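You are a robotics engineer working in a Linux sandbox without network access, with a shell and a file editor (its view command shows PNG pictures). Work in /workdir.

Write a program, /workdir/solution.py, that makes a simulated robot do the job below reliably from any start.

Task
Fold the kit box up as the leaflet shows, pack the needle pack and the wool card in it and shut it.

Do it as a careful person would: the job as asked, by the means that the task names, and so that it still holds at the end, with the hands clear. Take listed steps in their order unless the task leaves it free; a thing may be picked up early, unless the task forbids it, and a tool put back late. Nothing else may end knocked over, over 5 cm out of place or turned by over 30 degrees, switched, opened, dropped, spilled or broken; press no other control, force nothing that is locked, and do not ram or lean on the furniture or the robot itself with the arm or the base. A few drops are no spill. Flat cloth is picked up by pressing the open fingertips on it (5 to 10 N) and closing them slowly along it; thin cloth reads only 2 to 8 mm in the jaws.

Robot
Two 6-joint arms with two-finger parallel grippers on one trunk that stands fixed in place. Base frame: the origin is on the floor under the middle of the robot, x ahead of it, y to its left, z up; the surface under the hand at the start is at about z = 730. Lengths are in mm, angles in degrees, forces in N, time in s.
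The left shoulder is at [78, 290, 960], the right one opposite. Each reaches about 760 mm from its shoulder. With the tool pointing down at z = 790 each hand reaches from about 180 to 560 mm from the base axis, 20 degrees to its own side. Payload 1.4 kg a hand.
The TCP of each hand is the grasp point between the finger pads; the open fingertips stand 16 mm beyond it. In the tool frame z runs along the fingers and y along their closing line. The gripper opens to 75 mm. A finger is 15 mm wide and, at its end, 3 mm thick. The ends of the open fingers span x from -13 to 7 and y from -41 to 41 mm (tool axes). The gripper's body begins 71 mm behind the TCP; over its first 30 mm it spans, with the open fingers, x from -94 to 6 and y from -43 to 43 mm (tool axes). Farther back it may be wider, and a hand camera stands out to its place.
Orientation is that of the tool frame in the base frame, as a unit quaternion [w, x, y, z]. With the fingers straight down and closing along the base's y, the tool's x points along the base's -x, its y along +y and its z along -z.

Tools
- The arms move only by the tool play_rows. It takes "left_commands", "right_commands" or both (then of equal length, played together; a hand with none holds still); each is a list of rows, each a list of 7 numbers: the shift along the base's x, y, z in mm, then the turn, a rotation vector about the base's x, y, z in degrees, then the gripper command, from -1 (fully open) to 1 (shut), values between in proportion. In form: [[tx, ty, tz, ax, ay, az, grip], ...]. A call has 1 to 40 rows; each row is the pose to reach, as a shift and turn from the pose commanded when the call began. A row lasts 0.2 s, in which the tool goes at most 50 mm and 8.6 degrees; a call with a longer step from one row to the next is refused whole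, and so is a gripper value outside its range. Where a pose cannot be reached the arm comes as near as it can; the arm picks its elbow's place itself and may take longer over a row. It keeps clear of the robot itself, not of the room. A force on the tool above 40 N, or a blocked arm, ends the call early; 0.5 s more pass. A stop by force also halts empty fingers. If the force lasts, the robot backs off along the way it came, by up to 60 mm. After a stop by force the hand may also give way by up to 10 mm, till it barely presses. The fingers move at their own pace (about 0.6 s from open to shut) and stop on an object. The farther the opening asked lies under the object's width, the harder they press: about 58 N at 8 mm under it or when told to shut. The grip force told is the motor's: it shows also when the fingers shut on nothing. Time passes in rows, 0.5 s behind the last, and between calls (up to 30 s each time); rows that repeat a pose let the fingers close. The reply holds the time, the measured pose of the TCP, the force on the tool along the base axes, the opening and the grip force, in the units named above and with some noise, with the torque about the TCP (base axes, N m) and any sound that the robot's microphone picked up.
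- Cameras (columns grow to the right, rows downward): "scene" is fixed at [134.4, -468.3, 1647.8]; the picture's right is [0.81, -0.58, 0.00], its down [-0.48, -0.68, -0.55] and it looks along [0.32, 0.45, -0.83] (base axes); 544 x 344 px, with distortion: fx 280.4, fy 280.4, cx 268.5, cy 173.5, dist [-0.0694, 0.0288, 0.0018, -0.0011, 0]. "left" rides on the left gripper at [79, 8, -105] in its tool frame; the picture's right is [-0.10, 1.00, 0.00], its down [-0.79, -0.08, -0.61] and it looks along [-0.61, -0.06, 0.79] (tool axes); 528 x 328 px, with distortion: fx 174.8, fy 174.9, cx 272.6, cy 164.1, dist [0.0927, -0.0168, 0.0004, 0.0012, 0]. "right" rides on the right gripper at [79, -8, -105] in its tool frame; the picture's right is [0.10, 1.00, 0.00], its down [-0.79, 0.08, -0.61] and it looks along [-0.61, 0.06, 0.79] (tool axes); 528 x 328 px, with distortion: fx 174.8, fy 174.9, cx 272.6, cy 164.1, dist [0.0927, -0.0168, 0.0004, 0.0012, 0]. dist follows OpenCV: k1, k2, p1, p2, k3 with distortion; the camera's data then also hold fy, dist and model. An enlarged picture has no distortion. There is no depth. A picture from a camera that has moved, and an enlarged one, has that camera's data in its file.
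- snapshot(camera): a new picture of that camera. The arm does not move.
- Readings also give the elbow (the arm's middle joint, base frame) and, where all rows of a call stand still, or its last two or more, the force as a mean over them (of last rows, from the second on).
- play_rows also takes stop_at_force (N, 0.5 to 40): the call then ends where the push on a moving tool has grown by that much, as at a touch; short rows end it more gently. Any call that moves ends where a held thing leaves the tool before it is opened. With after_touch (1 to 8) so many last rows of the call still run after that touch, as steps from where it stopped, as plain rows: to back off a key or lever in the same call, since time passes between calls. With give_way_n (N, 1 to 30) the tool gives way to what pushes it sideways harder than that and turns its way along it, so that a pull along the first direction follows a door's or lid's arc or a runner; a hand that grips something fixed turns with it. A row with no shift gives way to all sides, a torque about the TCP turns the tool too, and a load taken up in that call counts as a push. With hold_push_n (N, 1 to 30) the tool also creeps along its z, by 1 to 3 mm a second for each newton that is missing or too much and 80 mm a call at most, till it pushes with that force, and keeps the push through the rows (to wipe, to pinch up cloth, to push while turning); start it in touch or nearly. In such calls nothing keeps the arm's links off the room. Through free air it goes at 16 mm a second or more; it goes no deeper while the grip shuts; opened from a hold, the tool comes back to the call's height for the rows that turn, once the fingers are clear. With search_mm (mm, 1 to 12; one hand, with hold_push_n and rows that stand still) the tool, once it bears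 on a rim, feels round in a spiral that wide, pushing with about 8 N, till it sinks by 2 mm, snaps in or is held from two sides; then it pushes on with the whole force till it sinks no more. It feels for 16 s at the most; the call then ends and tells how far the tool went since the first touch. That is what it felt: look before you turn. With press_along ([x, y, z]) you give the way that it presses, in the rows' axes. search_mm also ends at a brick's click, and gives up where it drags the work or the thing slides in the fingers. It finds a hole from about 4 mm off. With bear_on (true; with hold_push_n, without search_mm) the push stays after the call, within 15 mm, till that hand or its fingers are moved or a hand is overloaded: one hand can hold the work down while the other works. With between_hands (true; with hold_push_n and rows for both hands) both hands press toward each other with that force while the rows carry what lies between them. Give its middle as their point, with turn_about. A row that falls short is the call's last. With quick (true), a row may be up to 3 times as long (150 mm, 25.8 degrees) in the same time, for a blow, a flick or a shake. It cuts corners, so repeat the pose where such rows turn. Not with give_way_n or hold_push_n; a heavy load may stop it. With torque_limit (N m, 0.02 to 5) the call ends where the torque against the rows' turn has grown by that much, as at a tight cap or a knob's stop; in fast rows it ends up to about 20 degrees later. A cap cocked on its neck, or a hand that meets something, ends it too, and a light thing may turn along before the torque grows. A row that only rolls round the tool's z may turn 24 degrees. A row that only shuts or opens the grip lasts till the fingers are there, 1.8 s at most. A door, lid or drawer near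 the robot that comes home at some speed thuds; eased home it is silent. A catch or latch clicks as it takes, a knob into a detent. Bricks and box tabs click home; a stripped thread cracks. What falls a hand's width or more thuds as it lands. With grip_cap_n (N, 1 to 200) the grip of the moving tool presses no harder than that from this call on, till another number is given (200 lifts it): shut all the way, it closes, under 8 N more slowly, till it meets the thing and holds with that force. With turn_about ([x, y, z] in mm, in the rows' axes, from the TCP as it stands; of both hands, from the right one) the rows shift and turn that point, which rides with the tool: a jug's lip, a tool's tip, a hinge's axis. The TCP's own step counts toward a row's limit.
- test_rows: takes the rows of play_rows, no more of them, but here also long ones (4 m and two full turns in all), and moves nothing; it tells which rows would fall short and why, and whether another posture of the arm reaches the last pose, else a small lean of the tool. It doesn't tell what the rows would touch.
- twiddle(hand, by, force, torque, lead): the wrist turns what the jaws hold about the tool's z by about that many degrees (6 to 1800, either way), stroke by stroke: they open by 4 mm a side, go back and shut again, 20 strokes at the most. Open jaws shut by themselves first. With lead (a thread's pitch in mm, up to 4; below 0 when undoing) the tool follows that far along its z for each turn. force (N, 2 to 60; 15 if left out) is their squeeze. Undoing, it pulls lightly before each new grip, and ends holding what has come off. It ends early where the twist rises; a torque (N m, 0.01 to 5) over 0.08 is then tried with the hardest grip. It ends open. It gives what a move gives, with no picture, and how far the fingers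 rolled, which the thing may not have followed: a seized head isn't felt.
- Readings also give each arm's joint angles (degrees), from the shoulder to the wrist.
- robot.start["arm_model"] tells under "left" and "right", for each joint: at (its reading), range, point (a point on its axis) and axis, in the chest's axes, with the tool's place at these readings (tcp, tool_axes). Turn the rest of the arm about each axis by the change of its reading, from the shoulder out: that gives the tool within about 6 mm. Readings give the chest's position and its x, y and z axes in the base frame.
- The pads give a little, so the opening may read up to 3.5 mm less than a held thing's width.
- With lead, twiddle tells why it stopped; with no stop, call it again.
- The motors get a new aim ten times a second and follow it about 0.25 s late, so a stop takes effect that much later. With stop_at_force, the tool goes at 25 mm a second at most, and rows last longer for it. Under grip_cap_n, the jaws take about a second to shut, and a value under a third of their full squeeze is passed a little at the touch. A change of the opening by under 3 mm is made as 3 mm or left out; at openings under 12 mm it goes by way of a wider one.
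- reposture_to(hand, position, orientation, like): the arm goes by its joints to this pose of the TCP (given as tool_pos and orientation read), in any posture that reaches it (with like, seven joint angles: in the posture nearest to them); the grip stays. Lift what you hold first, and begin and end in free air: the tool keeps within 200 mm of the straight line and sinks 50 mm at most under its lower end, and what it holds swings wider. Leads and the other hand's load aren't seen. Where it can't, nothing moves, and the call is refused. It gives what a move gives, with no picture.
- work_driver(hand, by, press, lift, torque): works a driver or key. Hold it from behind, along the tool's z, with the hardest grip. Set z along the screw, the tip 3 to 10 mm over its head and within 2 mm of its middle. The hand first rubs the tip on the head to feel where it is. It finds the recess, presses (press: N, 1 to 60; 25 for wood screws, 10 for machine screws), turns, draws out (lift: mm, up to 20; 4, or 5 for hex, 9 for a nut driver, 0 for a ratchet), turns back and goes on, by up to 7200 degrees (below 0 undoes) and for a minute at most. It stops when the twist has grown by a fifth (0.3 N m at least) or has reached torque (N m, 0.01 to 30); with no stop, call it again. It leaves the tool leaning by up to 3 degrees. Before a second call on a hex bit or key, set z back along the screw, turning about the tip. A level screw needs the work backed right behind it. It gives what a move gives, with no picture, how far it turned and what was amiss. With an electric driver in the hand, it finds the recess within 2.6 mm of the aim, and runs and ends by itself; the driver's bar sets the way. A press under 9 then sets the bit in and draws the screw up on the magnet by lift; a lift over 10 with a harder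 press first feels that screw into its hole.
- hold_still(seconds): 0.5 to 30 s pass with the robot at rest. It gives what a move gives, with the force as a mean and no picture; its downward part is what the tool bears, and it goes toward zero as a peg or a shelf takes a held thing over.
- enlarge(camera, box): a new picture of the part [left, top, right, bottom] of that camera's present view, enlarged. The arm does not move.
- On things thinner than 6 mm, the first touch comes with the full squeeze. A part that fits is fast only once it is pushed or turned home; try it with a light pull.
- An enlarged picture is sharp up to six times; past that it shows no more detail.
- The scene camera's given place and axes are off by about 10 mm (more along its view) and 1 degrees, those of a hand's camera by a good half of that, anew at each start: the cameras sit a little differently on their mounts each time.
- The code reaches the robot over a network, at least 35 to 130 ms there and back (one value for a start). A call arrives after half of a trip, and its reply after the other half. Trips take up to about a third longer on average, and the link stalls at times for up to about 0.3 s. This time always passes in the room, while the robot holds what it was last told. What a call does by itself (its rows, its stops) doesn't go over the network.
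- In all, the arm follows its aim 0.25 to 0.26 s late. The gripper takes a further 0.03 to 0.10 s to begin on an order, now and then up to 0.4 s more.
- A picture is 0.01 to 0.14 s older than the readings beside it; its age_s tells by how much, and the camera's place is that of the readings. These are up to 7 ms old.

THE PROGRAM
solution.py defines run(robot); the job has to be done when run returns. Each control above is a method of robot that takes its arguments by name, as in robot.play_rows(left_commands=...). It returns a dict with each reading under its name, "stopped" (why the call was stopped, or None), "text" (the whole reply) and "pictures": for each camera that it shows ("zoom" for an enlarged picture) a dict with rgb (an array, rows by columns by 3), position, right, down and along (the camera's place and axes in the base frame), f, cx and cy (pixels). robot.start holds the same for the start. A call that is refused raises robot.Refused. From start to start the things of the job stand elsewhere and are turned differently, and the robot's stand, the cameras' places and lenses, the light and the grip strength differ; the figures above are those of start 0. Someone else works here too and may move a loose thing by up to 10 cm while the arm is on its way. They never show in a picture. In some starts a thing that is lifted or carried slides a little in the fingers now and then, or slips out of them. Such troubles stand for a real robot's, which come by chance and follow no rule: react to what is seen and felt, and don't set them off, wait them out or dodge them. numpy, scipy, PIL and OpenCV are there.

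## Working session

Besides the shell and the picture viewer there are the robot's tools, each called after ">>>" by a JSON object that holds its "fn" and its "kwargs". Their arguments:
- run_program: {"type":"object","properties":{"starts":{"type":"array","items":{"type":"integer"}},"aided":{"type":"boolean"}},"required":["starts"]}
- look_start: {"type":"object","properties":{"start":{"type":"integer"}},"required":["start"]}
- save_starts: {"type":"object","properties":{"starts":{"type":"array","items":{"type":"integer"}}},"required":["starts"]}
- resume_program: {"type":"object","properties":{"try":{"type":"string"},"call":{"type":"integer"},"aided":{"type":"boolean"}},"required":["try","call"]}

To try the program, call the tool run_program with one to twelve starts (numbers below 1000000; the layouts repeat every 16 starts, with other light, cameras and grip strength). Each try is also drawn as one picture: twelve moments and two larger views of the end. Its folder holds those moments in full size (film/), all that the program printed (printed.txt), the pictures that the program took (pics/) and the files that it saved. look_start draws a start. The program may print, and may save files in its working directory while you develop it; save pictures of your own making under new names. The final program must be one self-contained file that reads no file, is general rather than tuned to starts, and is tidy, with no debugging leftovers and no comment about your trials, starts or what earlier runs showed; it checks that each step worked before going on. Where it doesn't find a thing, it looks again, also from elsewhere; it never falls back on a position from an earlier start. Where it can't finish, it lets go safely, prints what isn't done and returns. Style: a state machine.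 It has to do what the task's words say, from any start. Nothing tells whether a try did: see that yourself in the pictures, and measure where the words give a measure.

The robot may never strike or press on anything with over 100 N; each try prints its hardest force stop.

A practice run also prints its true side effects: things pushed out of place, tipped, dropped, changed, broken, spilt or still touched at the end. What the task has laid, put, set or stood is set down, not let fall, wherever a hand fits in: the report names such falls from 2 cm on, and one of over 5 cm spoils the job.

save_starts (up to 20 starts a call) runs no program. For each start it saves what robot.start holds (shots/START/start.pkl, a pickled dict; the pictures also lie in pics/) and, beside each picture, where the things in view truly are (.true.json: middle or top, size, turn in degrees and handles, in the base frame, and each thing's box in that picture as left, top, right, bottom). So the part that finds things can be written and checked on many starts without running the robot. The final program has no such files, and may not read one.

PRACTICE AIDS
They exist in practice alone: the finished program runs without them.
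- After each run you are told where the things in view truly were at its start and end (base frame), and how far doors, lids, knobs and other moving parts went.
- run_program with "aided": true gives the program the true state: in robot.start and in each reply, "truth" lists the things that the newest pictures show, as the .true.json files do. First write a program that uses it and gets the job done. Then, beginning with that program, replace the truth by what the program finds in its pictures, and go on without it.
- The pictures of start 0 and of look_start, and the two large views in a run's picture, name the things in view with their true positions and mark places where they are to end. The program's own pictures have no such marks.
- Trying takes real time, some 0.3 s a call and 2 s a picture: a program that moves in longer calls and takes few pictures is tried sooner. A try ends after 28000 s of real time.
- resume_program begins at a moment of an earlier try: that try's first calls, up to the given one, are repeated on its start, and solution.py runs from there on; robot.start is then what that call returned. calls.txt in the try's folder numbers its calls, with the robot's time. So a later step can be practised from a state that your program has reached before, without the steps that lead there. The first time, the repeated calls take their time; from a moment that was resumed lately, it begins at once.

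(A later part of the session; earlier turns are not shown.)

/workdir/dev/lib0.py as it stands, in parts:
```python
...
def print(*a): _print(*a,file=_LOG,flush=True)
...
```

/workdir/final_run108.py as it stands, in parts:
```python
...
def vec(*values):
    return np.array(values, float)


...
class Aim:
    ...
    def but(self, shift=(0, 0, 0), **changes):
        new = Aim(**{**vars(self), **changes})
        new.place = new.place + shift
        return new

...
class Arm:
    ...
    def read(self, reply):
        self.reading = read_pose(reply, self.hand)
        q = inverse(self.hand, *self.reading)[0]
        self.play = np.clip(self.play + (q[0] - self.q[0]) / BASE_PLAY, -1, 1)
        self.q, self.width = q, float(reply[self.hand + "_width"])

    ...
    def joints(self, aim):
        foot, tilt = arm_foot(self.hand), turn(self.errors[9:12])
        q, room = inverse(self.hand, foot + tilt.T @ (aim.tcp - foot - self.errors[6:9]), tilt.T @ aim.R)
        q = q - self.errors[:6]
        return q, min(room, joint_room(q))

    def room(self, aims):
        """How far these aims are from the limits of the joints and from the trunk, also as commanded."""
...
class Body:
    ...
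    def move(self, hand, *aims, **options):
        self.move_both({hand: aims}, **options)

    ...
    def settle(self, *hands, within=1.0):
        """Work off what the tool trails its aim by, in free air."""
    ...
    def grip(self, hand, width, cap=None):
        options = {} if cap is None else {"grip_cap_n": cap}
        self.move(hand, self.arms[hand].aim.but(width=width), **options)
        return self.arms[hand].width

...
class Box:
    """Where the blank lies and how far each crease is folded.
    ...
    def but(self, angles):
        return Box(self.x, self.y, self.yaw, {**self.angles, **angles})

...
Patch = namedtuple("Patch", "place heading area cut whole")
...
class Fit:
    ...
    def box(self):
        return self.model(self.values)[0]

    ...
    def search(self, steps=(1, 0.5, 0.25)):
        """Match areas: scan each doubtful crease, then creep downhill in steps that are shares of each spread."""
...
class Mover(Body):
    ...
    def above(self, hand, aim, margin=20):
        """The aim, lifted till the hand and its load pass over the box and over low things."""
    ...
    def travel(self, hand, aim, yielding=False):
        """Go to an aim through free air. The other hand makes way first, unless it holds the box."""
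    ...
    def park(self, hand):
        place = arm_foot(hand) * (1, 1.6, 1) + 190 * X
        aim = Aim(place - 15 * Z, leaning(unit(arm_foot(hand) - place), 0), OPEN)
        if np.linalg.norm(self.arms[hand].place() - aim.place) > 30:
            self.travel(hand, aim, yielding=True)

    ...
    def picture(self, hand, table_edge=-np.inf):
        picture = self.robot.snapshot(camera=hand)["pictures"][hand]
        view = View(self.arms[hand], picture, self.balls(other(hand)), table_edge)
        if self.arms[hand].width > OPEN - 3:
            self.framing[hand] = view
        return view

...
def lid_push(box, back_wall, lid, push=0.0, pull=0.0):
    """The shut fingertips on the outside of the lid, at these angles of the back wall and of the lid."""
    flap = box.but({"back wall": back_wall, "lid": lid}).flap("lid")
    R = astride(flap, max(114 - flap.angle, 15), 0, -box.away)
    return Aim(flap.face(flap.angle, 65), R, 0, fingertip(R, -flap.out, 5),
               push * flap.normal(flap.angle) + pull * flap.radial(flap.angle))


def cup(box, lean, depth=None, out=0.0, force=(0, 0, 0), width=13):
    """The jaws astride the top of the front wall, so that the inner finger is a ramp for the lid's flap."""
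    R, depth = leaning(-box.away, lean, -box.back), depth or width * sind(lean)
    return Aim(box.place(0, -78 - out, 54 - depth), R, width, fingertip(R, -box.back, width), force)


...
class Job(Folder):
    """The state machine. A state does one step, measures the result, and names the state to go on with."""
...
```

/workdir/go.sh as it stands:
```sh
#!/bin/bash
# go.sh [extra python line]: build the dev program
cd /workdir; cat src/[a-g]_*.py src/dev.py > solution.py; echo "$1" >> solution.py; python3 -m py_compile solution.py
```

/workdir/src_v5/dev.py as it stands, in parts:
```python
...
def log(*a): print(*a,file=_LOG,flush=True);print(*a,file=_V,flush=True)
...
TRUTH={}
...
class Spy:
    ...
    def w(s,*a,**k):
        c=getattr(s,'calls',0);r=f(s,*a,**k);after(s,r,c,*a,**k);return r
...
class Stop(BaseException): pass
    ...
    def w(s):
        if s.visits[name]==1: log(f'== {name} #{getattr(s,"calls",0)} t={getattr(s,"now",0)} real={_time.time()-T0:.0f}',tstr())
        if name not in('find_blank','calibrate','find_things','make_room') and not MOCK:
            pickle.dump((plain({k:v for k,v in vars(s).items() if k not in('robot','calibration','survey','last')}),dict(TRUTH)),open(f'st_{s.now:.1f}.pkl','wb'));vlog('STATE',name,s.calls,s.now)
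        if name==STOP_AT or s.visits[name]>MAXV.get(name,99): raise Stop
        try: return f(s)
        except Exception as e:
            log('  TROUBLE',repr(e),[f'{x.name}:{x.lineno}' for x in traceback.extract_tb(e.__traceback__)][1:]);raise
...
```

```bash
cd /workdir; sed -n '1030,1066p' runs/108_start124/calls.txt | awk '{printf "%s:%s:%s ", $1,$2,substr($4,1,4)}'; echo; grep -n "STATE shut" runs/109_start124/calls_log.txt; grep "shut_lid" runs/109_start124/calls_log.txt | cut -c1-230; ls runs/108_start124/pics | tail -70 | head -30 | tr '\n' ' '
```

```text
1030:2048.7:play 1031:2049.5:play 1032:2051.1:play 1033:2052.1:play 1034:2053.2:play 1035:2056.1:play 1036:2056.2:snap 1037:2061.2:play 1038:2063.6:play 1039:2068.2:play 1040:2068.3:snap 1041:2076.4:play 1042:2077.3:play 1043:2078.5:play 1044:2085.3:play 1045:2086.3:play 1046:2087.3:play 1047:2089.1:play 1048:2089.8:play 1049:2090.6:play 1050:2091.4:play 1051:2092.2:play 1052:2093.2:play 1053:2093.9:play 1054:2095.6:play 1055:2096.6:play 1056:2098.7:play 1057:2100.5:play 1058:2101.8:play 1059:2102.7:play 1060:2107.8:play 1061:2109.0:play 1062:2110.0:play 1063:2114.2:play 1064:2119.0:play 1065:2119.9:play 1066:2120.0:snap 
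1041:STATE shut 980 1978.8
1087:STATE shut 1022 2048.6
   #981 shut_lid/travel:1080 l[ -1.5 268.2  92.1] m[ 1.5 -4.  -0.1] w0.0 g10 F2 L7 r[ 10.3 -48.6 123.8] m[-1.5 -0.6 -1.4] w74.9 g0 F0 L9 | [400, -44] 3.0 t0 bw=36 wt=89
   #982 shut_lid/travel:1080 l[ -1.5 267.4  94.5] m[ 1.5 -3.9 -0.1] w0.0 g11 F2 L7 r[ 10.2 -48.6 123.6] m[-1.4 -0.6 -1.3] w74.9 g0 F1 L9 | [400, -44] 3.0 t0 bw=36 wt=89
   #983 shut/shut_lid:1651 l[ -2.2 199.1  73.1] m[ 2.2 -2.8  1.9] w0.0 g11 F1 L7 r[ 10.2 -48.6 123.6] m[-1.4 -0.6 -1.3] w74.9 g0 F1 L9 | [400, -44] 3.0 t0 bw=36 wt=89
   #984 shut_lid/travel:1080 l[ -2.4 198.7  73. ] m[ 2.4 -2.5  2. ] w0.0 g11 F1 L7 r[ -1.3 -89.9  68.8] m[ 1.3 -0.1 -0.2] w12.1 g0 F1 L6 | [400, -44] 3.0 t0 bw=36 wt=89
   #985 shut/shut_lid:1654 l[ -2.4 198.7  73. ] m[ 2.4 -2.5  2. ] w0.0 g11 F2 L7 r[ -1.  -89.9  68.2] m[ 1.  -0.1  0.4] w0.0 g44 F1 L5 | [400, -44] 3.0 t0 bw=36 wt=89
   #986 shut/shut_lid:1654 l[ -2.5 198.6  73. ] m[ 2.5 -2.4  2. ] w0.0 g11 F2 L7 r[ -1.1 -89.9  68.2] m[ 1.1 -0.1  0.4] w12.9 g0 F0 L5 | [400, -44] 3.0 t0 bw=36 wt=89
   #987 shut_lid/travel:1080 l[ -2.6 198.7  73.2] m[ 2.6 -2.4  1.9] w0.0 g11 F2 L6 r[ -0.9 -89.9  50.1] m[ 0.9 -0.1 -1.8] w12.9 g0 F1 L7 | [400, -44] 3.0 t0 bw=36 wt=89
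   #988 shut_lid/settle:423 l[  1.6 197.5  75.3] m[-1.6 -1.2 -0.3] w0.0 g10 F1 L10 r[ -0.8 -90.1  47.4] m[0.8 0.1 0.9] w12.9 g0 F2 L3 | [400, -44] 3.0 t0 bw=36 wt=89
   #989 shut_lid/settle:423 l[  0.5 195.5  75.3] m[-0.5  0.7 -0.2] w0.0 g10 F0 L6 r[  1.4 -89.5  47.5] m[-1.4 -0.5  0.8] w12.9 g0 F2 L2 | [400, -44] 3.0 t0 bw=36 wt=89
   #990 shut_lid/settle:423 l[  0.5 195.4  75.4] m[-0.5  0.8 -0.3] w0.0 g11 F1 L6 r[ -3.7 -89.8  47.6] m[ 3.7 -0.2  0.7] w12.9 g0 F1 L3 | [400, -44] 3.0 t0 bw=36 wt=89
   #991 shut_lid/settle:423 l[  0.4 195.4  75.4] m[-0.4  0.8 -0.3] w0.0 g11 F1 L6 r[  5.2 -89.4  50.8] m[-5.2 -0.6 -2.5] w12.9 g0 F2 L6 | [400, -44] 3.0 t0 bw=36 wt=89
   #992 shut/shut_lid:1657 l[  0.4 195.3  75.4] m[-0.4  0.9 -0.3] w0.0 g11 F2 L6 r[  2.5 -75.7  48.9] m[-2.5  0.2 -0.6] w12.9 g0 F1 L3 | [400, -44] 3.0 t0 bw=36 wt=89
   #993 shut/shut_lid:1658 l[  0.3 195.3  75.4] m[-0.3  0.9 -0.3] w0.0 g11 F2 L6 r[  3.6 -75.3  46.6] m[-3.6 -0.7 -2.6] w12.9 g0 F2 L9 | [400, -43] 3.0 t0 bw=36 wt=89
   #994 shut/shut_lid:1659 l[  0.3 195.2  75.4] m[-0.3  1.  -0.3] w0.0 g11 F1 L6 r[  2.4 -77.4  40.6] m[-2.4 -0.6  4.7] w13.7 g2 F6 L36 | [400, -44] 3.0 t0 bw=36 wt=89
  NOTE shut/shut_lid:1660 row 1 (right hand): the held thing left the tool; the comma
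   #995 shut/shut_lid:1660 l[ -1.3 166.   74.6] m[1.3 0.2 0.4] w0.0 g11 F1 L6 r[  0.2 -80.9  42.7] m[-0.2  2.9  2.6] w13.3 g0 F1 L36 | [400, -49] 2.0 t0 bw=40 wt=92
   #996 shut/shut_lid:1660 l[ -1.8 163.4  75.1] m[ 1.8  2.8 -0. ] w0.0 g11 F1 L5 r[ -0.6 -85.1  40.3] m[0.6 7.1 5. ] w10.9 g58 F13 L32 | [400, -50] 2.0 t6 bw=40 wt=95
   #997 shut/shut_lid:1667 l[  0.4 122.7 109.6] m[-0.4  6.6 -4.8] w0.0 g11 F2 L7 r[ -0.5 -85.3  40.4] m[0.5 7.3 4.9] w10.5 g57 F12 L31 | [400, -49] 2.0 t8 bw=54 wt=95
   #998 shut/shut_lid:1667 l[  1.6  56.7 118.3] m[-1.6 11.8 -1.5] w0.0 g11 F3 L8 r[ -0.5 -86.2  40.7] m[0.5 8.2 4.6] w10.1 g57 F14 L30 | [401, -49] 2.0 t9 bw=89 l=3 wt=95
   #999 shut/shut_lid:1667 l[  0.9  44.1 116.5] m[-0.9  6.3 -4.4] w0.0 g11 F5 L15 r[ -0.6 -86.2  40.8] m[0.6 8.2 4.5] w10.1 g57 F13 L30 | [401, -49] 2.0 t10 bw=91 l=14 wt=95
   #1000 shut/shut_lid:1667 l[  0.8  30.9 109.4] m[-0.8  6.8 -4.8] w0.0 g10 F6 L18 r[ -0.5 -86.4  40.9] m[0.5 8.4 4.4] w10.1 g57 F13 L30 | [401, -49] 2.0 t10 bw=91 l=34 wt=95
   #1001 shut/shut_lid:1667 l[ 0.4 21.4 96.7] m[-0.4  6.3 -1.2] w0.0 g11 F5 L17 r[  1.1 -88.4  37.7] m[-1.1 10.4  7.6] w14.4 g16 F9 L17 | [401, -55] 3.0 t6 bw=91 l=47 wt=94
   #1002 shut/shut_lid:1667 l[ 0.8 14.1 87.5] m[-0.8  5.7 -3.2] w0.0 g11 F6 L17 r[  1.1 -88.3  37.7] m[-1.1 10.3  7.6] w14.4 g15 F8 L17 | [401, -55] 3.0 t6 bw=91 l=61 wt=94
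   #1003 shut/shut_lid:1667 l[ 1.9 14.5 82. ] m[-1.9  4.7  1.3] w0.0 g10 F5 L17 r[  1.4 -83.9  39.1] m[-1.4  5.9  8. ] w13.7 g12 F6 L13 | [401, -54] 3.0 t0 bw=91 l=60 wt=94
  NOTE shut/shut_lid:1667 row 3 (right hand): the held thing left the tool; the comma
   #1004 shut/shut_lid:1667 l[ 2.  12.9 77.4] m[-2.   4.9  2.9] w0.0 g11 F1 L23 r[  1.3 -85.6  39.3] m[-1.3  7.6 10.3] w12.1 g3 F2 L27 | [401, -54] 3.0 t0 bw=91 l=65 wt=94
   #1005 shut/shut_lid:1667 l[ 1.2 11.7 76.5] m[-1.2  6.   3.8] w0.0 g11 F9 L22 r[  1.8 -83.6  40.1] m[-1.8  5.6  9.5] w12.1 g3 F5 L25 | [401, -54] 3.0 t0 bw=91 l=65 wt=94
   #1006 shut/shut_lid:1667 l[ 0.9 10.9 59.3] m[-0.9  4.3 14.7] w0.0 g10 F11 L33 r[  1.2 -79.6  40.4] m[-1.2  1.6  9.1] w12.1 g3 F7 L25 | [400, -50] 3.0 t0 bw=90 l=83 wt=93
   #1007 shut/shut_lid:1667 l[ 1.  14.5 53.5] m[-1.  -1.2 14. ] w0.0 g10 F13 L43 r[  0.7 -78.4  39.8] m[-0.7  0.4  9.1] w12.5 g4 F5 L14 | [400, -49] 3.0 t0 bw=88 l=90 wt=93
   #1008 shut/shut_lid:1667 l[ 0.7 14.7 52.2] m[-0.7 -2.4 10.8] w0.0 g10 F11 L44 r[  1.  -79.1  38.9] m[-1.   1.1  9. ] w13.3 g9 F1 L6 | [400, -49] 3.0 t0 bw=88 l=92 wt=93
   #1009 shut/shut_lid:1667 l[-0.5 13.2 53.8] m[ 0.5 -1.2  7. ] w0.0 g10 F7 L29 r[  0.5 -78.3  39.8] m[-0.5  0.3  4.7] w14.8 g19 F3 L4 | [400, -49] 3.0 t0 bw=87 l=91 wt=93
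  NOTE shut/shut_lid:1672 row 2 (right hand): the held thing left the tool; the comma
   #1010 shut/shut_lid:1672 l[-0.2 12.3 51.4] m[ 0.2 -0.3  9.4] w0.0 g11 F3 L27 r[   1.  -100.3   67.6] m[-1.  -3.3  0.8] w11.7 g0 F1 L10 | [400, -49] 3.0 t0 bw=88 l=95 wt=93
   #1011 shut/shut_lid:1672 l[ 0.3 12.8 49.9] m[-0.3 -0.8 10.9] w0.0 g10 F7 L26 r[   2.8 -102.6   70.8] m[-2.8 -1.  -2.4] w11.7 g0 F2 L6 | [400, -49] 3.0 t0 bw=88 l=95 wt=93
   #1012 shut/shut_lid:1673 l[ 0.3 11.7 50. ] m[-0.3 -0.1  5.2] w0.0 g10 F7 L29 r[   2.8 -102.6   70.7] m[-2.8 -1.  -2.3] w11.7 g0 F1 L6 | [400, -49] 3.0 t0 bw=90 l=93 wt=93
   #1013 shut/shut_lid:1674 l[ 0.5 11.5 50. ] m[-0.5 -0.   5.2] w0.0 g11 F8 L29 r[   2.9 -102.7   70.8] m[-2.9 -0.9 -2.4] w11.7 g0 F2 L6 | [400, -49] 3.0 t0 bw=90 l=93 wt=93
   #1014 shut_lid/lift:1098 l[  3.1   5.3 101.5] m[-3.1  6.2  3.6] w0.0 g10 F1 L12 r[   3.  -102.7   70.9] m[-3.  -0.9 -2.5] w11.7 g0 F2 L5 | [400, -50] 3.0 t0 bw=88 l=92 wt=93
  shut_lid #980-1014
631_right.json 631_right.png 633_right.json 633_right.png 645_left.json 645_left.png 663_left.json 663_left.png 666_left.json 666_left.png 688_left.json 688_left.png 691_left.json 691_left.png 719_left.json 719_left.png 722_left.json 722_left.png 731_left.json 731_left.png 752_left.json 752_left.png 754_left.json 754_left.png 777_left.json 777_left.png 779_left.json 779_left.png 797_left.json 797_left.png 
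```

```bash
cd /workdir; diff <(sed -n '/def shut_lid/,/def press_lid/p' src_v4/f_fold.py) <(sed -n '/def shut_lid/,/def press_lid/p' src/f_fold.py); grep -h "left the tool" runs/109_start124/calls_log.txt | tail -2; for d in runs/104_* runs/109_* runs/101_*; do echo -n "$d: "; grep -E "shut/shut_lid|shut_lid/step" $d/calls_log.txt | grep -v NOTE | python3 -c "
import sys,re
out=[]
for l in sys.stdin:
    m=re.findall(r'([lr])\[(.*?)\] m\[(.*?)\] w([\d.-]+) g(-?\d+)',l)
    if len(m)<2: continue
    v=sorted(m,key=lambda x:float(x[1].split()[1]))[0]
    t=re.search(r' t(\d+)',l.split('|')[1])
    out.append(f'{float(v[3]):.0f}/{v[4]}'+(f't{t.group(1)}' if t and t.group(1)!='0' else ''))
print(' '.join(out[:22]))"; done
```

```text
2c2,5
<         """Push the lid over while the other hand holds the front wall and leads the flap in behind it."""
---
>         """Push the lid over while the other hand holds the front wall and leads the flap in behind it.
> 
>         Where that hand slips off the wall, or a wing lands on a side, the lid is let back.
>         """
5,12c8,13
<         first = lid_push(box, rest, lid)
< 
<         def step(aim, lean, down):
<             counter = 1.2 * box.back - down * Z - 0.8 * aim.force * (1, 1, 0)
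<             self.move_both({hand: [aim], guide: [cup(box, lean, force=counter)]}, stride=12)
< 
<         self.travel(hand, first.but(30 * box.back - 70 * first.R[:, 2]))
<         self.move(hand, first.but(30 * box.back))
---
>         way = [lid_push(box, rest, lid)]
>         self.travel(hand, way[0].but(30 * box.back - 70 * way[0].R[:, 2]))
>         self.move(hand, way[0].but(30 * box.back))
>         self.travel(guide, self.above(guide, cup(box, 42, 5.7, 12)))
>         for width in (0, 13):   # jaws that have last opened do not squeeze what they touch
>             self.grip(guide, width, cap=200)
15c16
<         self.move(guide, cup(box, 42, 5.7, -2.5), stride=8, grip_cap_n=200)
---
>         self.move(guide, cup(box, 42, 5.7, -2.5), stride=8)
18c19
<         self.move(hand, first)
---
>         self.move(hand, way[0])
23c24,29
<             step(lid_push(box, max(wall, rest), max(angle, lid), push, pull), lean, down)
---
>             way.append(lid_push(box, max(wall, rest), max(angle, lid), push, pull))
>             counter = 1.2 * box.back - down * Z - 0.8 * way[-1].force * (1, 1, 0)
>             self.move_both({hand: way[-1:], guide: [cup(box, lean, force=counter)]}, stride=12)
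>             if angle < 63 and (self.arms[guide].miss()[0][2] > 11 or self.arms[hand].miss()[0][2] < -12):
>                 self.move(hand, *[aim.but(force=(0, 0, 0)) for aim in way[::-1]], stride=20)
>                 raise Trouble("the lid does not go in")
  NOTE shut/shut_lid:1667 row 3 (right hand): the held thing left the tool; the comma
  NOTE shut/shut_lid:1672 row 2 (right hand): the held thing left the tool; the comma
runs/104_start112: 75/0 12/0 12/0 13/3 13/4 13/4 13/3 13/4 13/3 13/4 13/3 12/2 12/1 12/0 12/2 13/4 12/0 12/0 12/0 12/0
runs/104_start113: 75/0 12/0 12/1 13/3 13/2 13/3 13/3 13/3 13/4 13/3 13/3 12/1 12/0 12/0 12/1 13/3 15/12 12/0 12/0 12/0 12/0
runs/104_start114: 75/0 13/0 13/0 10/51 10/51 10/50 10/51 16/18 16/17 16/17 16/18 15/14 14/6 14/6 14/8 15/12 18/29 13/0 12/0 12/0 12/0 75/0
runs/104_start115: 75/0 12/0 12/0 13/4 13/4 13/4 13/4 13/4 13/4 13/4 13/4 12/2 12/0 12/0 12/1 13/4 13/2 12/0 12/0 12/0
runs/104_start116: 75/0 12/0 12/0 12/3 12/2 12/3 12/4 13/3 13/3 13/3 13/3 12/2 12/0 12/0 12/0 12/1 12/0 12/0 12/0 12/0
runs/104_start117: 75/0 12/0 12/0 13/3 13/2 13/3 13/4 13/3 13/3 13/4 13/4 12/1 12/0 12/0 12/0 12/2 12/0 12/0 12/0 12/0
runs/104_start118: 75/0 12/0 12/0 13/3 13/3 13/3 13/4 13/3 13/3 13/3 13/3 13/0 13/1 12/0 12/0 13/0 13/3 15/15 12/0 12/0 12/0 12/0
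runs/104_start119: 75/0 12/0 12/0 12/3 12/3 12/3 12/4 12/3 12/4 12/3 12/3 12/1 12/0 12/0 12/0 12/2 12/0 12/0 12/0 12/0
runs/104_start120: 75/0 15/0 15/0 13/6 13/6 13/6 13/5 13/5 13/5 13/5 13/5 12/1 12/0 12/0 12/1 13/4 14/13 12/0 12/0 12/0 12/0
runs/104_start121: 75/0 12/0 12/0 12/2 12/3 12/3 12/4 12/3 13/4 13/3 12/4 12/0 12/0 12/0 12/1 12/3 12/0 12/0 12/0 12/0
runs/104_start122: 75/0 12/0 12/0 12/4 12/3 12/4 12/4 12/4 12/4 12/4 12/4 12/2 12/0 12/0 12/0 12/3 14/8 13/0 13/0 13/0 13/0
runs/104_start123: 75/0 12/0 12/0 12/2 12/3 12/4 13/4 13/4 13/4 13/4 13/3 12/2 12/0 12/0 12/0 12/2 12/0 12/0 12/0 12/0
runs/109_start124: 75/0 0/44 13/0 13/0 13/0 14/2 13/0 11/58t6 10/57t8 10/57t9 10/57t10 10/57t10 14/16t6 14/15t6 14/12 12/3 12/3 12/3 12/4 13/9 15/19 12/0
runs/109_start126: 75/0 0/42 13/0 13/0 13/0 14/3 14/3 11/56t7 11/56t8 10/56t9 10/56t9 10/56t10 10/56t9 13/1 13/0 12/0 12/0 13/1 14/18 12/0 12/0 12/0
runs/109_start131: 75/0 0/37 13/0 13/0 13/0 14/3 13/3 14/3 14/3t1 14/4t1 14/4t1 14/3t2 14/3t1 13/2 13/0 13/0 13/0 13/0 14/4 16/17 13/0 13/0
runs/101_start100: 75/0 12/0 12/0 13/4 13/3 13/4 13/4 13/4 13/4 13/3 13/4 12/2 12/0 12/0 12/0 13/3 12/0 12/0 12/0 12/0
runs/101_start101: 75/0 12/0 12/0 13/3 13/3 13/4 13/4 13/3 13/4 13/4 13/4 12/2 12/0 12/0 12/0 12/2 12/0 12/0 12/0 12/0
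runs/101_start102: 75/0 13/0 13/0 13/2 13/3 13/4 13/4 13/4 13/3 13/4 13/4 13/1 13/2 13/1 12/0 12/0 13/2 13/0 13/0 13/0 13/0
runs/101_start103: 75/0 12/0 12/0 13/3 13/4 13/3 13/4 13/3 13/4 13/3 13/4 12/1 12/0 12/0 12/0 13/2 14/9 12/0 12/0 12/0 12/0
runs/101_start104: 75/0 13/0 13/0 14/3 14/2 11/51 11/51 11/51 10/51 10/51 10/51 13/0 13/0 12/0 12/0 13/0 14/7 13/0 13/0 13/0
runs/101_start105: 75/0 12/0 12/0 12/3 12/3 12/3 12/3 12/3 12/3 12/4 12/3 12/0 12/0 12/0 12/1 12/3 14/6 13/0 13/0 13/0 13/0
runs/101_start106: 74/0 13/0 13/1 14/4 13/4 13/4 13/5 13/4 14/5 14/5 14/5 13/1 13/2 13/0 13/0 13/0 13/4 14/5 13/0 13/0 13/0 13/0
runs/101_start107: 
runs/101_start108: 75/0 12/0 12/0 12/2 12/3 12/3 12/3 12/3 12/3 12/4 12/3 12/1 12/0 12/0 12/0 12/2 13/0 13/0 13/0 13/0
runs/101_start109: 
runs/101_start110: 75/0 12/0 12/0 12/3 12/3 12/3 12/2 12/2 12/3 12/2 12/1 12/0 12/0 12/0 12/0 12/0 12/0 12/0 12/0 12/0
runs/101_start111: 75/0 12/0 12/0 12/3 12/3 12/3 12/3 12/3 12/3 12/4 12/4 12/1 12/0 12/0 12/0 12/2 13/0 13/0 13/0 13/0
```

```bash
cd /workdir; for d in 104_start114 101_start104 109_start126 109_start131 101_start106 101_start102 104_start120 104_start112; do echo -n "$d: "; grep -E "shut_lid" runs/$d/calls_log.txt | python3 -c "
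import sys,re
out=[]
for l in sys.stdin:
    if 'NOTE' in l: out.append('<'+('LEFT' if 'left the' in l else l[20:60])+'>');continue
    m=re.findall(r'([lr])\[(.*?)\] m\[(.*?)\] w([\d.-]+) g(-?\d+)',l)
    if len(m)<2: continue
    v=sorted(m,key=lambda x:float(x[1].split()[1]))[0]
    t=re.search(r' t(\d+)',l.split('|')[1])
    out.append(f'{float(v[3]):.1f}/{v[4]}'+(f't{t.group(1)}' if t and t.group(1)!='0' else ''))
print(' '.join(out[3:30]))"; done; grep -rh "left the tool" runs/0[0-3]*/printed.txt | head -2 | cut -c1-400
```

```text
104_start114: 13.3/0 13.3/0 13.3/0 13.3/0 13.3/0 13.3/0 13.3/0 10.4/51 10.4/51 10.4/50 10.0/51 15.9/18 15.5/17 15.5/17 15.9/18 15.2/14 13.7/6 13.7/6 14.1/8 14.8/12 18.1/29 <LEFT> 12.6/0 12.2/0 12.2/0 12.2/0 12.6/0
101_start104: 12.9/0 12.9/0 12.9/0 12.9/0 12.9/0 12.9/0 12.9/0 12.9/0 13.7/3 13.7/2 11.0/51 10.6/51 10.6/51 10.3/51 10.3/51 10.3/51 12.9/0 12.9/0 12.5/0 12.5/0 12.9/0 14.4/7 12.9/0 12.9/0 12.9/0 12.9/0
109_start126: 11.9/0 0.0/42 12.9/0 12.9/0 12.9/0 12.9/0 12.9/0 12.9/0 12.9/0 12.9/0 13.5/3 13.5/3 10.6/56t7 10.6/56t8 10.2/56t9 10.2/56t9 10.2/56t10 10.2/56t9 12.9/1 12.9/0 12.5/0 12.5/0 13.2/1 14.5/18 <LEFT> 11.6/0 11.6/0
109_start131: 12.6/0 12.6/0 0.0/37 12.9/0 12.9/0 12.9/0 12.9/0 12.9/0 12.9/0 12.9/0 12.9/0 13.6/3 13.4/3 13.6/3 13.6/3t1 13.6/4t1 13.6/4t1 13.6/3t2 13.6/3t1 13.3/2 <LEFT> 12.9/0 13.1/0 12.8/0 13.1/0 13.8/4 15.8/17
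101_start106: 12.6/0 12.6/0 12.6/0 12.6/0 12.6/0 12.6/0 12.8/1 13.6/4 13.4/4 13.4/4 13.4/5 13.4/4 13.6/5 13.6/5 13.6/5 <LEFT> 13.0/1 13.0/2 12.8/0 12.6/0 12.8/0 13.4/4 13.6/5 <LEFT> 12.6/0 12.6/0 12.6/0
101_start102: 12.6/0 12.6/0 12.6/0 12.6/0 13.0/2 13.0/3 13.2/4 13.3/4 13.3/4 13.3/3 13.3/4 13.3/4 <LEFT> 12.8/1 12.9/2 12.6/1 12.3/0 12.4/0 13.0/2 12.6/0 12.6/0 12.6/0 12.6/0 12.6/0
104_start120: 14.7/0 14.7/0 14.7/0 14.7/0 14.7/0 14.7/0 14.7/0 14.7/0 13.1/6 13.0/6 13.0/6 13.0/5 13.0/5 13.0/5 13.0/5 13.0/5 12.2/1 12.0/0 12.0/0 12.2/1 12.8/4 14.5/13 <LEFT> 12.0/0 12.0/0 12.0/0 12.0/0
104_start112: 12.0/0 12.0/0 12.0/0 12.0/0 12.0/0 12.0/0 12.7/3 12.7/4 12.7/4 12.7/3 12.7/4 12.7/3 12.7/4 12.7/3 12.5/2 12.2/1 12.0/0 12.3/2 12.9/4 12.2/0 12.0/0 12.0/0 12.0/0 12.0/0
```

```bash
cd /workdir; cat > /tmp/exp1.py <<'EOF'
def CHANGE(s):
    guide=s.front_hand;arm=s.arms[guide];k0=TRUTH['kit box'];off=vec(s.box.x-k0['centre'][0],s.box.y-k0['centre'][1],s.box.yaw-k0['yaw'])
    s.park(s.lid_hand)
    def st(): return f"{arm.width:.1f}/{s.last[guide+'_gripper_force']:.0f}"+(f"t{TRUTH['kit box']['tilt']}" if TRUTH['kit box']['tilt'] else '')
    for name,pre,ask,cap in [('0,13',(0,13),13,200),('0,13 cap8',(0,13),13,8),('0,12 ask13.3',(0,12),13.3,200),('75,12 ask13.3',(75,12),13.3,200),('0,12 ask14',(0,12),14,200),('0,13',(0,13),13,200),('0,13 cap8',(0,13),13,8),('0,12 ask13.3',(0,12),13.3,200),('30,13',(30,13),13,200),('0,13 cap15',(0,13),13,15)]:
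        k=TRUTH['kit box'];s.box=box=Box(k['centre'][0]+off[0],k['centre'][1]+off[1],k['yaw']+off[2],s.box.angles)
        out=[]
        C=lambda *a,**k:cup(box,*a,**k).but(width=ask)
        s.travel(guide,s.above(guide,cup(box,42,5.7,12)).but(width=pre[0]))
        for w in pre: s.grip(guide,w,cap=200);out.append(st())
        s.grip(guide,ask,cap=cap);out.append(st())
        s.travel(guide,C(42,5.7,12));s.settle(guide,within=1.2);out.append(st())
        s.move(guide,C(42,5.7,-2.5),stride=8);s.move(guide,C(42,10,-2));out.append(st())
        s.move(guide,C(42,force=1.2*box.back-10*Z));out.append('|'+st())
        for i in range(9):
            s.move(guide,C(42,force=(1.2+0.3*i)*box.back-10*Z));out.append(st())
        s.move(guide,C(42,5.7,-2.5));s.move(guide,C(42,0.1,12));out.append('|'+st())
        s.picture(guide)
        log(name,*out);print(name,*out)
    raise SystemExit
EOF
./go.sh "$(cat /tmp/exp1.py)"
```

```text
(no output)
```

>>> {"fn": "resume_program", "kwargs": {"try": "109_start124", "call": 980, "aided": true}}

```text
start 124: the program ran to its end; ended at 2202 s after 232 calls; force stops 1, the hardest at 40 N; side effects: kit box front is still touched; kit box roll is still touched; picture: runs/110_start124/film.png
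truly, at the start (base frame, mm): kit box middle [426.0, 23.0, 731.0], turned 11.0 degrees; needle pack middle [486.0, -282.0, 740.0], turned 149.0 degrees; kit box inside top [426.0, 24.0, 733.0], turned 11.0 degrees; wool card middle [454.0, 383.0, 739.0], turned 6.0 degrees; kit box left back ear middle [296.0, 101.0, 731.0], turned to 0.0 degrees (shut 90.0, open 0.0); kit box left lid wing middle [288.0, 202.0, 731.0], turned to 0.0 degrees (shut 90.0, open 0.0); kit box back wall middle [406.0, 123.0, 731.0], turned to -0.0 degrees (shut 90.0, open 0.0); kit box lid middle [388.0, 218.0, 731.0], turned to 0.0 degrees (shut 90.0, open 0.0); kit box left side middle [316.0, 1.0, 731.0], turned to -0.0 degrees (shut 90.0, open 0.0); kit box lid flap middle [370.0, 309.0, 731.0], turned to 0.0 degrees (shut 90.0, open 0.0); kit box right lid wing middle [487.0, 241.0, 731.0], turned to 0.0 degrees (shut 90.0, open 0.0); kit box right back ear middle [516.0, 144.0, 731.0], turned to 0.0 degrees (shut 90.0, open 0.0); kit box left front ear middle [335.0, -99.0, 731.0], turned to -0.0 degrees (shut 90.0, open 0.0); kit box right side middle [536.0, 44.0, 731.0], turned to -0.0 degrees (shut 90.0, open 0.0); kit box front wall middle [445.0, -78.0, 731.0], turned to -0.0 degrees (shut 90.0, open 0.0); kit box wall top middle [451.0, -106.0, 731.0], turned to -0.0 degrees (shut 90.0, open 0.0)
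truly, at the end (base frame, mm): kit box middle [405.0, -97.0, 735.0], turned -1.0 degrees; needle pack middle [398.0, -123.0, 766.0], turned 177.0 degrees; kit box inside top [405.0, -96.0, 737.0], turned -1.0 degrees; wool card middle [409.0, -139.0, 748.0], turned -1.0 degrees; kit box wall top middle [403.0, -168.0, 789.0], turned to 94.8 degrees (shut 90.0, open 0.0); kit box front wall middle [403.0, -173.0, 764.0], turned to 89.5 degrees (shut 90.0, open 0.0); kit box inner wall middle [403.0, -166.0, 764.0], turned to 84.4 degrees (shut 90.0, open 0.0); kit box left front ear middle [346.0, -168.0, 764.0], turned to 89.6 degrees (shut 90.0, open 0.0); kit box right front ear middle [460.0, -171.0, 764.0], turned to 89.6 degrees (shut 90.0, open 0.0); kit box left side middle [318.0, -94.0, 761.0], turned to 89.9 degrees (shut 90.0, open 0.0); kit box right side middle [491.0, -98.0, 761.0], turned to 89.8 degrees (shut 90.0, open 0.0); kit box left back ear middle [348.0, -23.0, 757.0], turned to 93.0 degrees (shut 90.0, open 0.0); kit box right back ear middle [464.0, -25.0, 757.0], turned to 91.5 degrees (shut 90.0, open 0.0); kit box back wall middle [407.0, 0.0, 746.0], turned to 36.7 degrees (shut 90.0, open 0.0); kit box lid middle [409.0, 82.0, 799.0], turned to -1.3 degrees (shut 90.0, open 0.0); kit box left lid wing middle [326.0, 76.0, 817.0], turned to 89.2 degrees (shut 90.0, open 0.0)
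truly, parts that move: kit box left back ear turns from 90 (shut) to 0 (open) degrees: 0 at the start, -52.8 to 161.7 on the way, 93 at the end; kit box left lid wing turns from 90 (shut) to 0 (open) degrees: 0 at the start, 0 to 157 on the way, 89.2 at the end; kit box back wall turns from 90 (shut) to 0 (open) degrees: -0 at the start, -3.5 to 90.6 on the way, 36.7 at the end; kit box lid turns from 90 (shut) to 0 (open) degrees: 0 at the start, -2.7 to 10.5 on the way, -1.3 at the end; kit box left side turns from 90 (shut) to 0 (open) degrees: -0 at the start, -0 to 156.2 on the way, 89.9 at the end; kit box lid flap turns from 90 (shut) to 0 (open) degrees: 0 at the start, -11.7 to 141.2 on the way, 80.2 at the end; kit box right lid wing turns from 90 (shut) to 0 (open) degrees: 0 at the start, 0 to 153.5 on the way, 88.5 at the end; kit box right back ear turns from 90 (shut) to 0 (open) degrees: 0 at the start, -34.7 to 159.2 on the way, 91.5 at the end
0,13 0.0/11 12.9/0 12.9/0 12.9/0 12.9/0 |13.7/3t6 10.9/57t5 10.9/57t6 10.9/56t6 10.5/57t7 10.5/57t7 10.5/57t7 10.5/57t8 10.5/57t8 10.5/57t8 |13.3/0
0,13 cap8 0.0/43 12.9/0 12.9/0 12.9/0 12.9/0 |12.5/12 12.5/12 12.5/11 12.5/12 12.5/12 12.5/12 12.5/12 12.5/12 12.5/12 12.5/12 |12.1/10t2
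0,12 ask13.3 0.0/16 12.1/0 12.1/0 12.1/0 12.1/0 |12.5/3 12.5/3 12.5/2 12.5/2 12.5/3 12.5/2 12.5/2 12.5/2 12.5/2 12.5/2 |12.1/0
75,12 ask13.3 74.5/0 11.7/0 11.7/0 11.7/0 11.7/0 |12.5/3 12.5/3 12.5/3 12.5/3 12.1/2 12.5/3 12.1/2 12.1/2 12.1/2 12.1/2 |11.7/0
0,12 ask14 0.0/43 12.1/0 14.8/0 14.8/0 14.8/0 |15.2/12 14.0/1t39 14.0/1t39 14.0/1t38 14.0/1t38 14.0/0t37 14.0/1t35 14.0/1t34 14.0/1t33 14.0/1t33 |14.4/3t27
0,13 8.6/57t42 12.9/0 12.9/0 12.9/0 12.9/0 |12.9/0 12.9/0 12.9/0 12.9/0 12.9/0 12.9/0 12.9/0 12.9/0 12.9/0 12.9/0 |12.9/0
0,13 cap8 0.0/44 12.9/0 12.9/0 12.9/0 12.9/0 |12.5/12t1 12.5/12t1 12.5/12t1 12.5/12t1 12.5/12t1 12.5/12t1 12.5/13t1 12.5/11t1 12.5/12t1 12.5/12t1 |12.1/9t3
0,12 ask13.3 0.0/20 12.1/0 12.1/0 12.1/0 12.1/1 |12.5/4 12.5/3 12.5/4 12.9/4 12.9/4 12.9/4 12.9/4 12.9/4 12.9/4 12.9/4 |12.1/0
30,13 30.0/0 12.9/0 12.9/0 12.9/0 12.9/0 |12.5/18t1 12.5/19t1 12.5/18t1 12.5/18t1 12.5/19t1 12.5/18t1 12.5/18t1 12.5/18t1 12.5/18t1 12.5/18t1 |13.3/0
0,13 cap15 0.0/42 12.9/0 12.9/0 12.9/0 12.9/0 |15.6/3 14.0/8 14.0/8 14.0/8 14.0/8 14.0/8 13.7/8 13.7/8 13.7/8 13.7/8 |13.7/6t3
```

```bash
cd /workdir; cat > ld.py <<'EOF'
import sys,pickle,glob,os,numpy as np
src=''.join(open(f).read() for f in sorted(glob.glob('/workdir/src/[a-g]_*.py')))
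exec(src,globals())
np.set_printoptions(precision=1,suppress=True,linewidth=200)
def unplain(o):
    if type(o) is tuple and len(o) and isinstance(o[0],str):
        if o[0]=='PATCH': return Patch(*o[1])
        x=globals()[o[1]].__new__(globals()[o[1]]);vars(x).update(unplain(o[2]));return x
    if type(o) is dict: return {k:unplain(v) for k,v in o.items()}
    return o
def load(run,t=None):
    fs=sorted(glob.glob(f'/workdir/runs/{run}/st_*.pkl'),key=lambda f:float(f.split('st_')[-1][:-4]))
    f=fs[-1] if t is None else min(fs,key=lambda f:abs(float(f.split('st_')[-1][:-4])-t))
    d,T=pickle.load(open(f,'rb'));j=Job.__new__(Job);vars(j).update(unplain(d));return j
EOF
cat > t47.py <<'EOF'
from ld import *
j=load('109_start124',1978.8);arm=j.arms['left']
for y in (-60,-33,0,30):
  for bw in (25,28,32,36,42):
    box=Box(400,y,3,{**j.box.angles,'back wall':bw,'lid':-2})
    w=lid_push(box,bw+4,-2)
    A=[w.but(30*box.back-70*w.R[:,2]),w.but(30*box.back),w]
    print(y,bw,[round(arm.joints(a)[1]) for a in A],arm.joints(A[0])[0],arm.joints(A[1])[0],round(arm.room(A)))
EOF
python3 t47.py
```

```text
-60 25 [-18, 0, 0] [-16.8  81.2  71.6 106.1  11.7 -78. ] [ -6.   68.9  90.   60.9   1.9 -38.7] -18
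-60 28 [-6, 2, 3] [-16.2  73.8  78.7  93.5  12.1 -65.4] [ -5.4  60.8 100.7  36.2   4.4 -16.6] -6
-60 32 [9, 6, 7] [-15.2  64.8  87.   78.6  13.5 -50.2] [ -4.5  55.1 106.6  24.5   8.1  -5. ] 6
-60 36 [14, 10, 11] [-14.   57.   93.7  66.8  15.5 -37.5] [ -3.4  50.7 109.7  20.   12.1   0.9] 10
-60 42 [18, 16, 17] [-11.6  47.2 100.8  54.6  19.7 -22.7] [ -1.3  45.  112.3  17.8  18.2   6.5] 16
-33 25 [-23, -5, 0] [-20.7  83.5  67.  111.1  15.5 -80.8] [-10.2  77.6  77.4  92.6   5.3 -66.6] -23
-33 28 [-13, 5, 2] [-20.1  76.8  73.5 101.1  15.7 -71. ] [ -9.6  68.6  87.4  70.7   6.6 -45.8] -13
-33 32 [-1, 7, 6] [-19.2  68.3  81.2  88.8  16.6 -58.4] [ -8.7  60.1  96.7  51.5   9.3 -27.6] -1
-33 36 [10, 11, 10] [-18.   60.6  87.8  78.1  18.2 -47. ] [ -7.6  54.1 102.4  40.6  12.7 -16.4] 10
-33 42 [19, 16, 16] [-15.7  50.6  95.4  65.6  21.5 -32.4] [ -5.5  47.2 107.4  32.2  18.2  -5.9] 16
0 25 [-29, -17, -7] [-25.2  86.6  60.1 116.8  20.  -82.8] [-15.2  81.6  71.1 104.6  10.1 -76.3] -29
0 28 [-20, -2, 5] [-24.7  80.2  66.6 108.5  20.1 -75.1] [-14.7  74.4  78.5  90.1  10.7 -62.3] -20
0 32 [-10, 10, 8] [-23.8  72.2  74.2  98.1  20.6 -65. ] [-13.8  66.   87.1  73.6  12.4 -46.3] -10
0 36 [-1, 13, 11] [-22.6  64.7  80.7  88.7  21.7 -55.2] [-12.7  59.   93.8  61.1  14.8 -33.8] -1
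0 42 [11, 17, 16] [-20.4  54.7  88.7  76.8  24.2 -41.8] [-10.6  50.7 100.8  48.7  19.3 -20.2] 11
30 25 [-34, -23, -17] [-29.1  90.2  51.9 122.5  23.8 -83.9] [-19.5  84.2  66.  110.7  14.4 -80.1] -34
30 28 [-27, -12, -2] [-28.6  83.7  59.  114.8  23.8 -77.5] [-19.   78.   72.4  99.7  14.7 -69.6] -27
30 32 [-17, 2, 10] [-27.7  75.8  67.  105.3  24.2 -69. ] [-18.2  70.1  80.2  86.2  15.8 -56.6] -17
30 36 [-9, 13, 13] [-26.6  68.5  73.8  96.7  25.  -60.5] [-17.1  63.2  86.9  74.7  17.6 -45.1] -9
30 42 [3, 19, 17] [-24.5  58.4  82.2  85.5  26.9 -48.5] [-15.1  54.3  94.6  61.5  21.2 -31.2] 3
```

```bash
cd /workdir; cat runs/108_start131/printed.txt | uniq -c | cut -c1-200; grep -n "== \|slide\|lead\|TROUBLE\|edge" runs/109_start131/log.txt | cut -c1-170; sed -n '/== rock_over/,/== pack/p' runs/109_start131/log.txt | cut -c1-150
```

```text
      4 While folding the sides up: the robot stopped a move.
      1 While folding the wings and the flap of the lid: the right hand cannot reach a pose that it needs.
      8 While folding the back wall up: the right hand cannot reach a pose that it needs.
      1 Not done: folding the back wall up, rocking the box onto its lid, folding the wings and the flap of the lid, rocking the box back onto its floor, packing the box, shutting the lid, tucking the
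1:== find_blank #0 t=0 real=0 [504, -41] 141.0 t0 
2:== calibrate #4 t=7.7 real=4 [504, -41] 141.0 t0 
4:  edge 310.0 far 713 find_things [507.4 -40.3 141.2] [504, -41] 141.0 t0 
5:== find_things #45 t=96.2 real=48 [504, -41] 141.0 t0 
9:== make_room #56 t=127.2 real=59 [504, -41] 141.0 t0 
10:== sides #56 t=127.2 real=59 [504, -41] 141.0 t0 
11:  NOTE arrange/slide:1360  left hand out of reach, approached as far as the arm can: row 11 (row 11: the arm would meet the robot's body;
12:  slide to (375,90,177)
14:  slide to (375,90,177)
20:  TROUBLE Trouble('the robot stopped a move') ['sides:1961', 'stroke:1415', 'roll_over:1401', 'move:365', 'move_both:374', 'play:410']
26:  TROUBLE Trouble('the robot stopped a move') ['sides:1961', 'stroke:1415', 'roll_over:1401', 'move:365', 'move_both:374', 'play:410']
28:  slide to (375,90,177)
38:  NOTE arrange/slide:1360 row 9 (left hand): the force on the tool passed its limit at 40 N (the readings are from after the stop); the commanded pose is now the measu
39:  TROUBLE Trouble('the robot stopped a move') ['sides:1958', 'arrange_for:1951', 'arrange:1941', 'w:2225', 'slide:1360', 'move_both:374', 'play:410']
41:  NOTE arrange/slide:1360 row 10 (left hand): the force on the tool passed its limit at 40 N (the readings are from after the stop); the commanded pose is now the meas
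42:  TROUBLE Trouble('the robot stopped a move') ['sides:1958', 'arrange_for:1951', 'arrange:1941', 'w:2225', 'slide:1360', 'move_both:374', 'play:410']
44:  slide to (470,70,177)
50:  TROUBLE Trouble('the robot stopped a move') ['sides:1961', 'stroke:1415', 'roll_over:1401', 'move:365', 'move_both:374', 'play:410']
52:  slide to (470,70,177)
64:== ears #520 t=1036.6 real=463 [482, 67] 175.0 t0 lbe=-18 lfe=-18 ls=86 rbe=-24 rfe=-24 rs=89
65:  slide to (412,20,177)
73:== front_wall #608 t=1266.3 real=561 [413, 19] 176.0 t0 lbe=94 lfe=92 ls=86 rbe=95 rfe=91 rs=89
82:== wall_top #690 t=1419.9 real=629 [416, 22] 176.0 t0 fw=48 iw=27 lbe=94 lfe=92 ls=86 rbe=94 rfe=91 rs=89
85:== inner_wall #717 t=1473.5 real=651 [416, 22] 176.0 t0 fw=42 iw=19 lbe=94 lfe=92 ls=86 rbe=94 rfe=91 rs=89 wt=34
90:== back_wall #766 t=1560.3 real=682 [416, 22] 176.0 t0 fw=89 iw=89 lbe=94 lfe=90 ls=89 rbe=94 rfe=90 rs=90 wt=90
97:== rock_over #832 t=1694.8 real=736 [415, 23] 176.0 t0 bw=41 fw=89 iw=89 lbe=94 lfe=90 ls=89 lf=7 rbe=94 rfe=90 rs=89 wt=90
98:  lead #832-838
100:== lid_creases #841 t=1714.2 real=743 [410, 2] 175.0 t38 bw=38 fw=89 iw=89 lbe=94 lfe=90 ls=89 lf=7 rbe=94 rfe=90 rs=89 wt=90
101:  lead #841-848
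109:  TROUBLE Trouble('the robot stopped a move') ['lid_creases:2058', 'stroke:1415', 'roll_over:1401', 'move:365', 'move_both:374', 'play:410']
111:  lead #918-925
115:  lead #952-960
125:  lead #1060-1067
129:  lead #1097-1104
139:== rock_back #1195 t=2374.5 real=1012 [406, 5] 176.0 t39 bw=39 fw=89 iw=89 lbe=92 lfe=90 llw=87 ls=89 lf=83 rbe=93 rfe=90 rlw=97 rs=90 wt=90
140:  lead #1195-1202
142:== pack #1209 t=2402.8 real=1025 [408, 21] 176.0 t0 bw=38 fw=89 iw=89 lbe=92 lfe=90 llw=87 ls=89 lf=83 rbe=93 rfe=90 rlw=97 rs=90 wt=90
158:== shut #1272 t=2521.0 real=1072 [408, 21] 176.0 t0 bw=38 fw=89 iw=89 lbe=92 lfe=90 llw=87 ls=89 lf=83 rbe=93 rfe=90 rlw=97 rs=90 wt=90
161:== inspect #1314 t=2590.7 real=1106 [405, 22] 176.0 t0 bw=88 fw=89 iw=90 lbe=90 lfe=90 llw=88 ls=90 l=95 lf=85 rbe=90 rfe=90 rlw=97 rs=90 wt=90
168:== leave_edge #1320 t=2601.6 real=1113 [405, 22] 176.0 t0 bw=88 fw=89 iw=90 lbe=90 lfe=90 llw=88 ls=90 l=95 lf=85 rbe=90 rfe=90 rlw=97 rs=90 wt=90
== rock_over #832 t=1694.8 real=736 [415, 23] 176.0 t0 bw=41 fw=89 iw=89 lbe=94 lfe=90 ls=89 lf=7 rbe=94 rfe=90 rs=89 wt=90
  lead #832-838
  see r (416,19,175) err[ 6.3 17.5  0.4] l=0/-0 q0.96/121/1 TIP 38
== lid_creases #841 t=1714.2 real=743 [410, 2] 175.0 t38 bw=38 fw=89 iw=89 lbe=94 lfe=90 ls=89 lf=7 rbe=94 rfe=90 rs=89 wt=90
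  lead #841-848
  see r (396,41,176) err[ 5.7 17.4 -0.1] q0.94/121/1 TIP 37
  stroke llw r cam+1 tilt0 roll33 d10 peak40 N23 room35
  see r (395,42,176) err[ 5.8 18.1 -0.3] llw=15/15 q0.95/212/2 TIP 37
  stroke llw r cam+1 tilt0 roll33 d21 peak64 N23 room36
  see r (391,42,175) err[ 6.  17.4 -0.3] llw=27/28 q0.97/218/2 TIP 36
  stroke llw r cam+1 tilt0 roll45 d21 peak98 N23 room39
  NOTE stroke/roll_over:1401 row 6 (right hand): the force on the tool passed its limit at 40 N (the readings are from after the stop); the commanded 
  TROUBLE Trouble('the robot stopped a move') ['lid_creases:2058', 'stroke:1415', 'roll_over:1401', 'move:365', 'move_both:374', 'play:410']
  see r (385,44,171) err[ 4.5 14.4 -0.2] llw=36/37 rlw=0/0 lf=8/7 q0.96/337/3 TIP 35
  lead #918-925
  see r (390,46,175) err[ 7.  14.6 -0.5] q0.99/132/1 TIP 35
  stroke llw r cam+1 tilt0 roll45 d24 peak159 N20 room38
  see r (386,45,176) err[ 2.9 14.5 -0.3] llw=88/87 q0.97/229/2 TIP 35
  lead #952-960
  see r (466,50,176) err[ 6.4 14.9 -0.5] q0.87/163/1 TIP 35
  stroke rlw r cam+1 tilt0 roll33 d10 peak40 N23 room9
  see r (464,50,176) err[ 4.9 14.6 -0.2] rlw=16/16 q0.91/354/2 TIP 35
  stroke rlw r cam+1 tilt0 roll33 d22 peak66 N23 room7
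  see r (464,50,176) err[ 4.7 14.1 -0.2] rlw=29/28 q0.93/324/2 TIP 35
  stroke rlw r cam+1 tilt28 roll45 d22 peak156 N23 room1
  see r (462,49,177) err[ 5.4 -0.3 -0.8] rlw=85/86 q0.87/407/2
  raise_lid #1034-1054
  see r (462,48,177) err[ 5.4 -0.8 -0.5] bw=40/39 lf=4/6 l=-0/-0 q0.93/481/2
  lead #1060-1067
  see r (464,47,177) err[ 5.5 19.  -0.2] l=1/-0 q0.97/250/1 TIP 40
  stroke rlw r cam-1 tilt0 roll33 d44 peak167 N23 room6
  see r (464,48,176) err[ 5.9 20.3 -0.7] rlw=98/97 q0.94/436/3 TIP 40
  lead #1097-1104
  see r (413,25,175) err[ 5.9 19.1 -0.6] q0.96/189/1 TIP 39
  stroke lf r cam-1 tilt0 roll33 d14 peak48 N23 room34
  see r (412,23,175) err[ 5.  17.2 -0.9] lf=18/16 q0.81/411/3 TIP 39
  stroke lf r cam-1 tilt0 roll33 d23 peak71 N23 room33
  see r (412,23,175) err[ 6.3 18.  -0.8] lf=28/30 q0.92/399/2 TIP 39
  stroke lf r cam-1 tilt0 roll39 d23 peak93 N23 room27
  see r (413,26,175) err[ 7.3 21.  -0.5] lf=50/56 q0.94/341/2 TIP 39
  stroke lf r cam-1 tilt0 roll33 d32 peak128 N23 room31
  see r (412,22,176) err[ 6.3 17.3 -0.4] lf=81/83 q0.99/339/2 TIP 39
== rock_back #1195 t=2374.5 real=1012 [406, 5] 176.0 t39 bw=39 fw=89 iw=89 lbe=92 lfe=90 llw=87 ls=89 lf=83 rbe=93 rfe=90 rlw=97 rs=90 wt=90
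  lead #1195-1202
  see r (413,25,176) err[ 5.2  3.5 -0.2] llw=85/87 rlw=98/97 lf=80/83 l=0/-0 q0.91/538/3
== pack #1209 t=2402.8 real=1025 [408, 21] 176.0 t0 bw=38 fw=89 iw=89 lbe=92 lfe=90 llw=87 ls=89 lf=83 rbe=93 rfe=90 rlw=97 rs=90 wt=90
```

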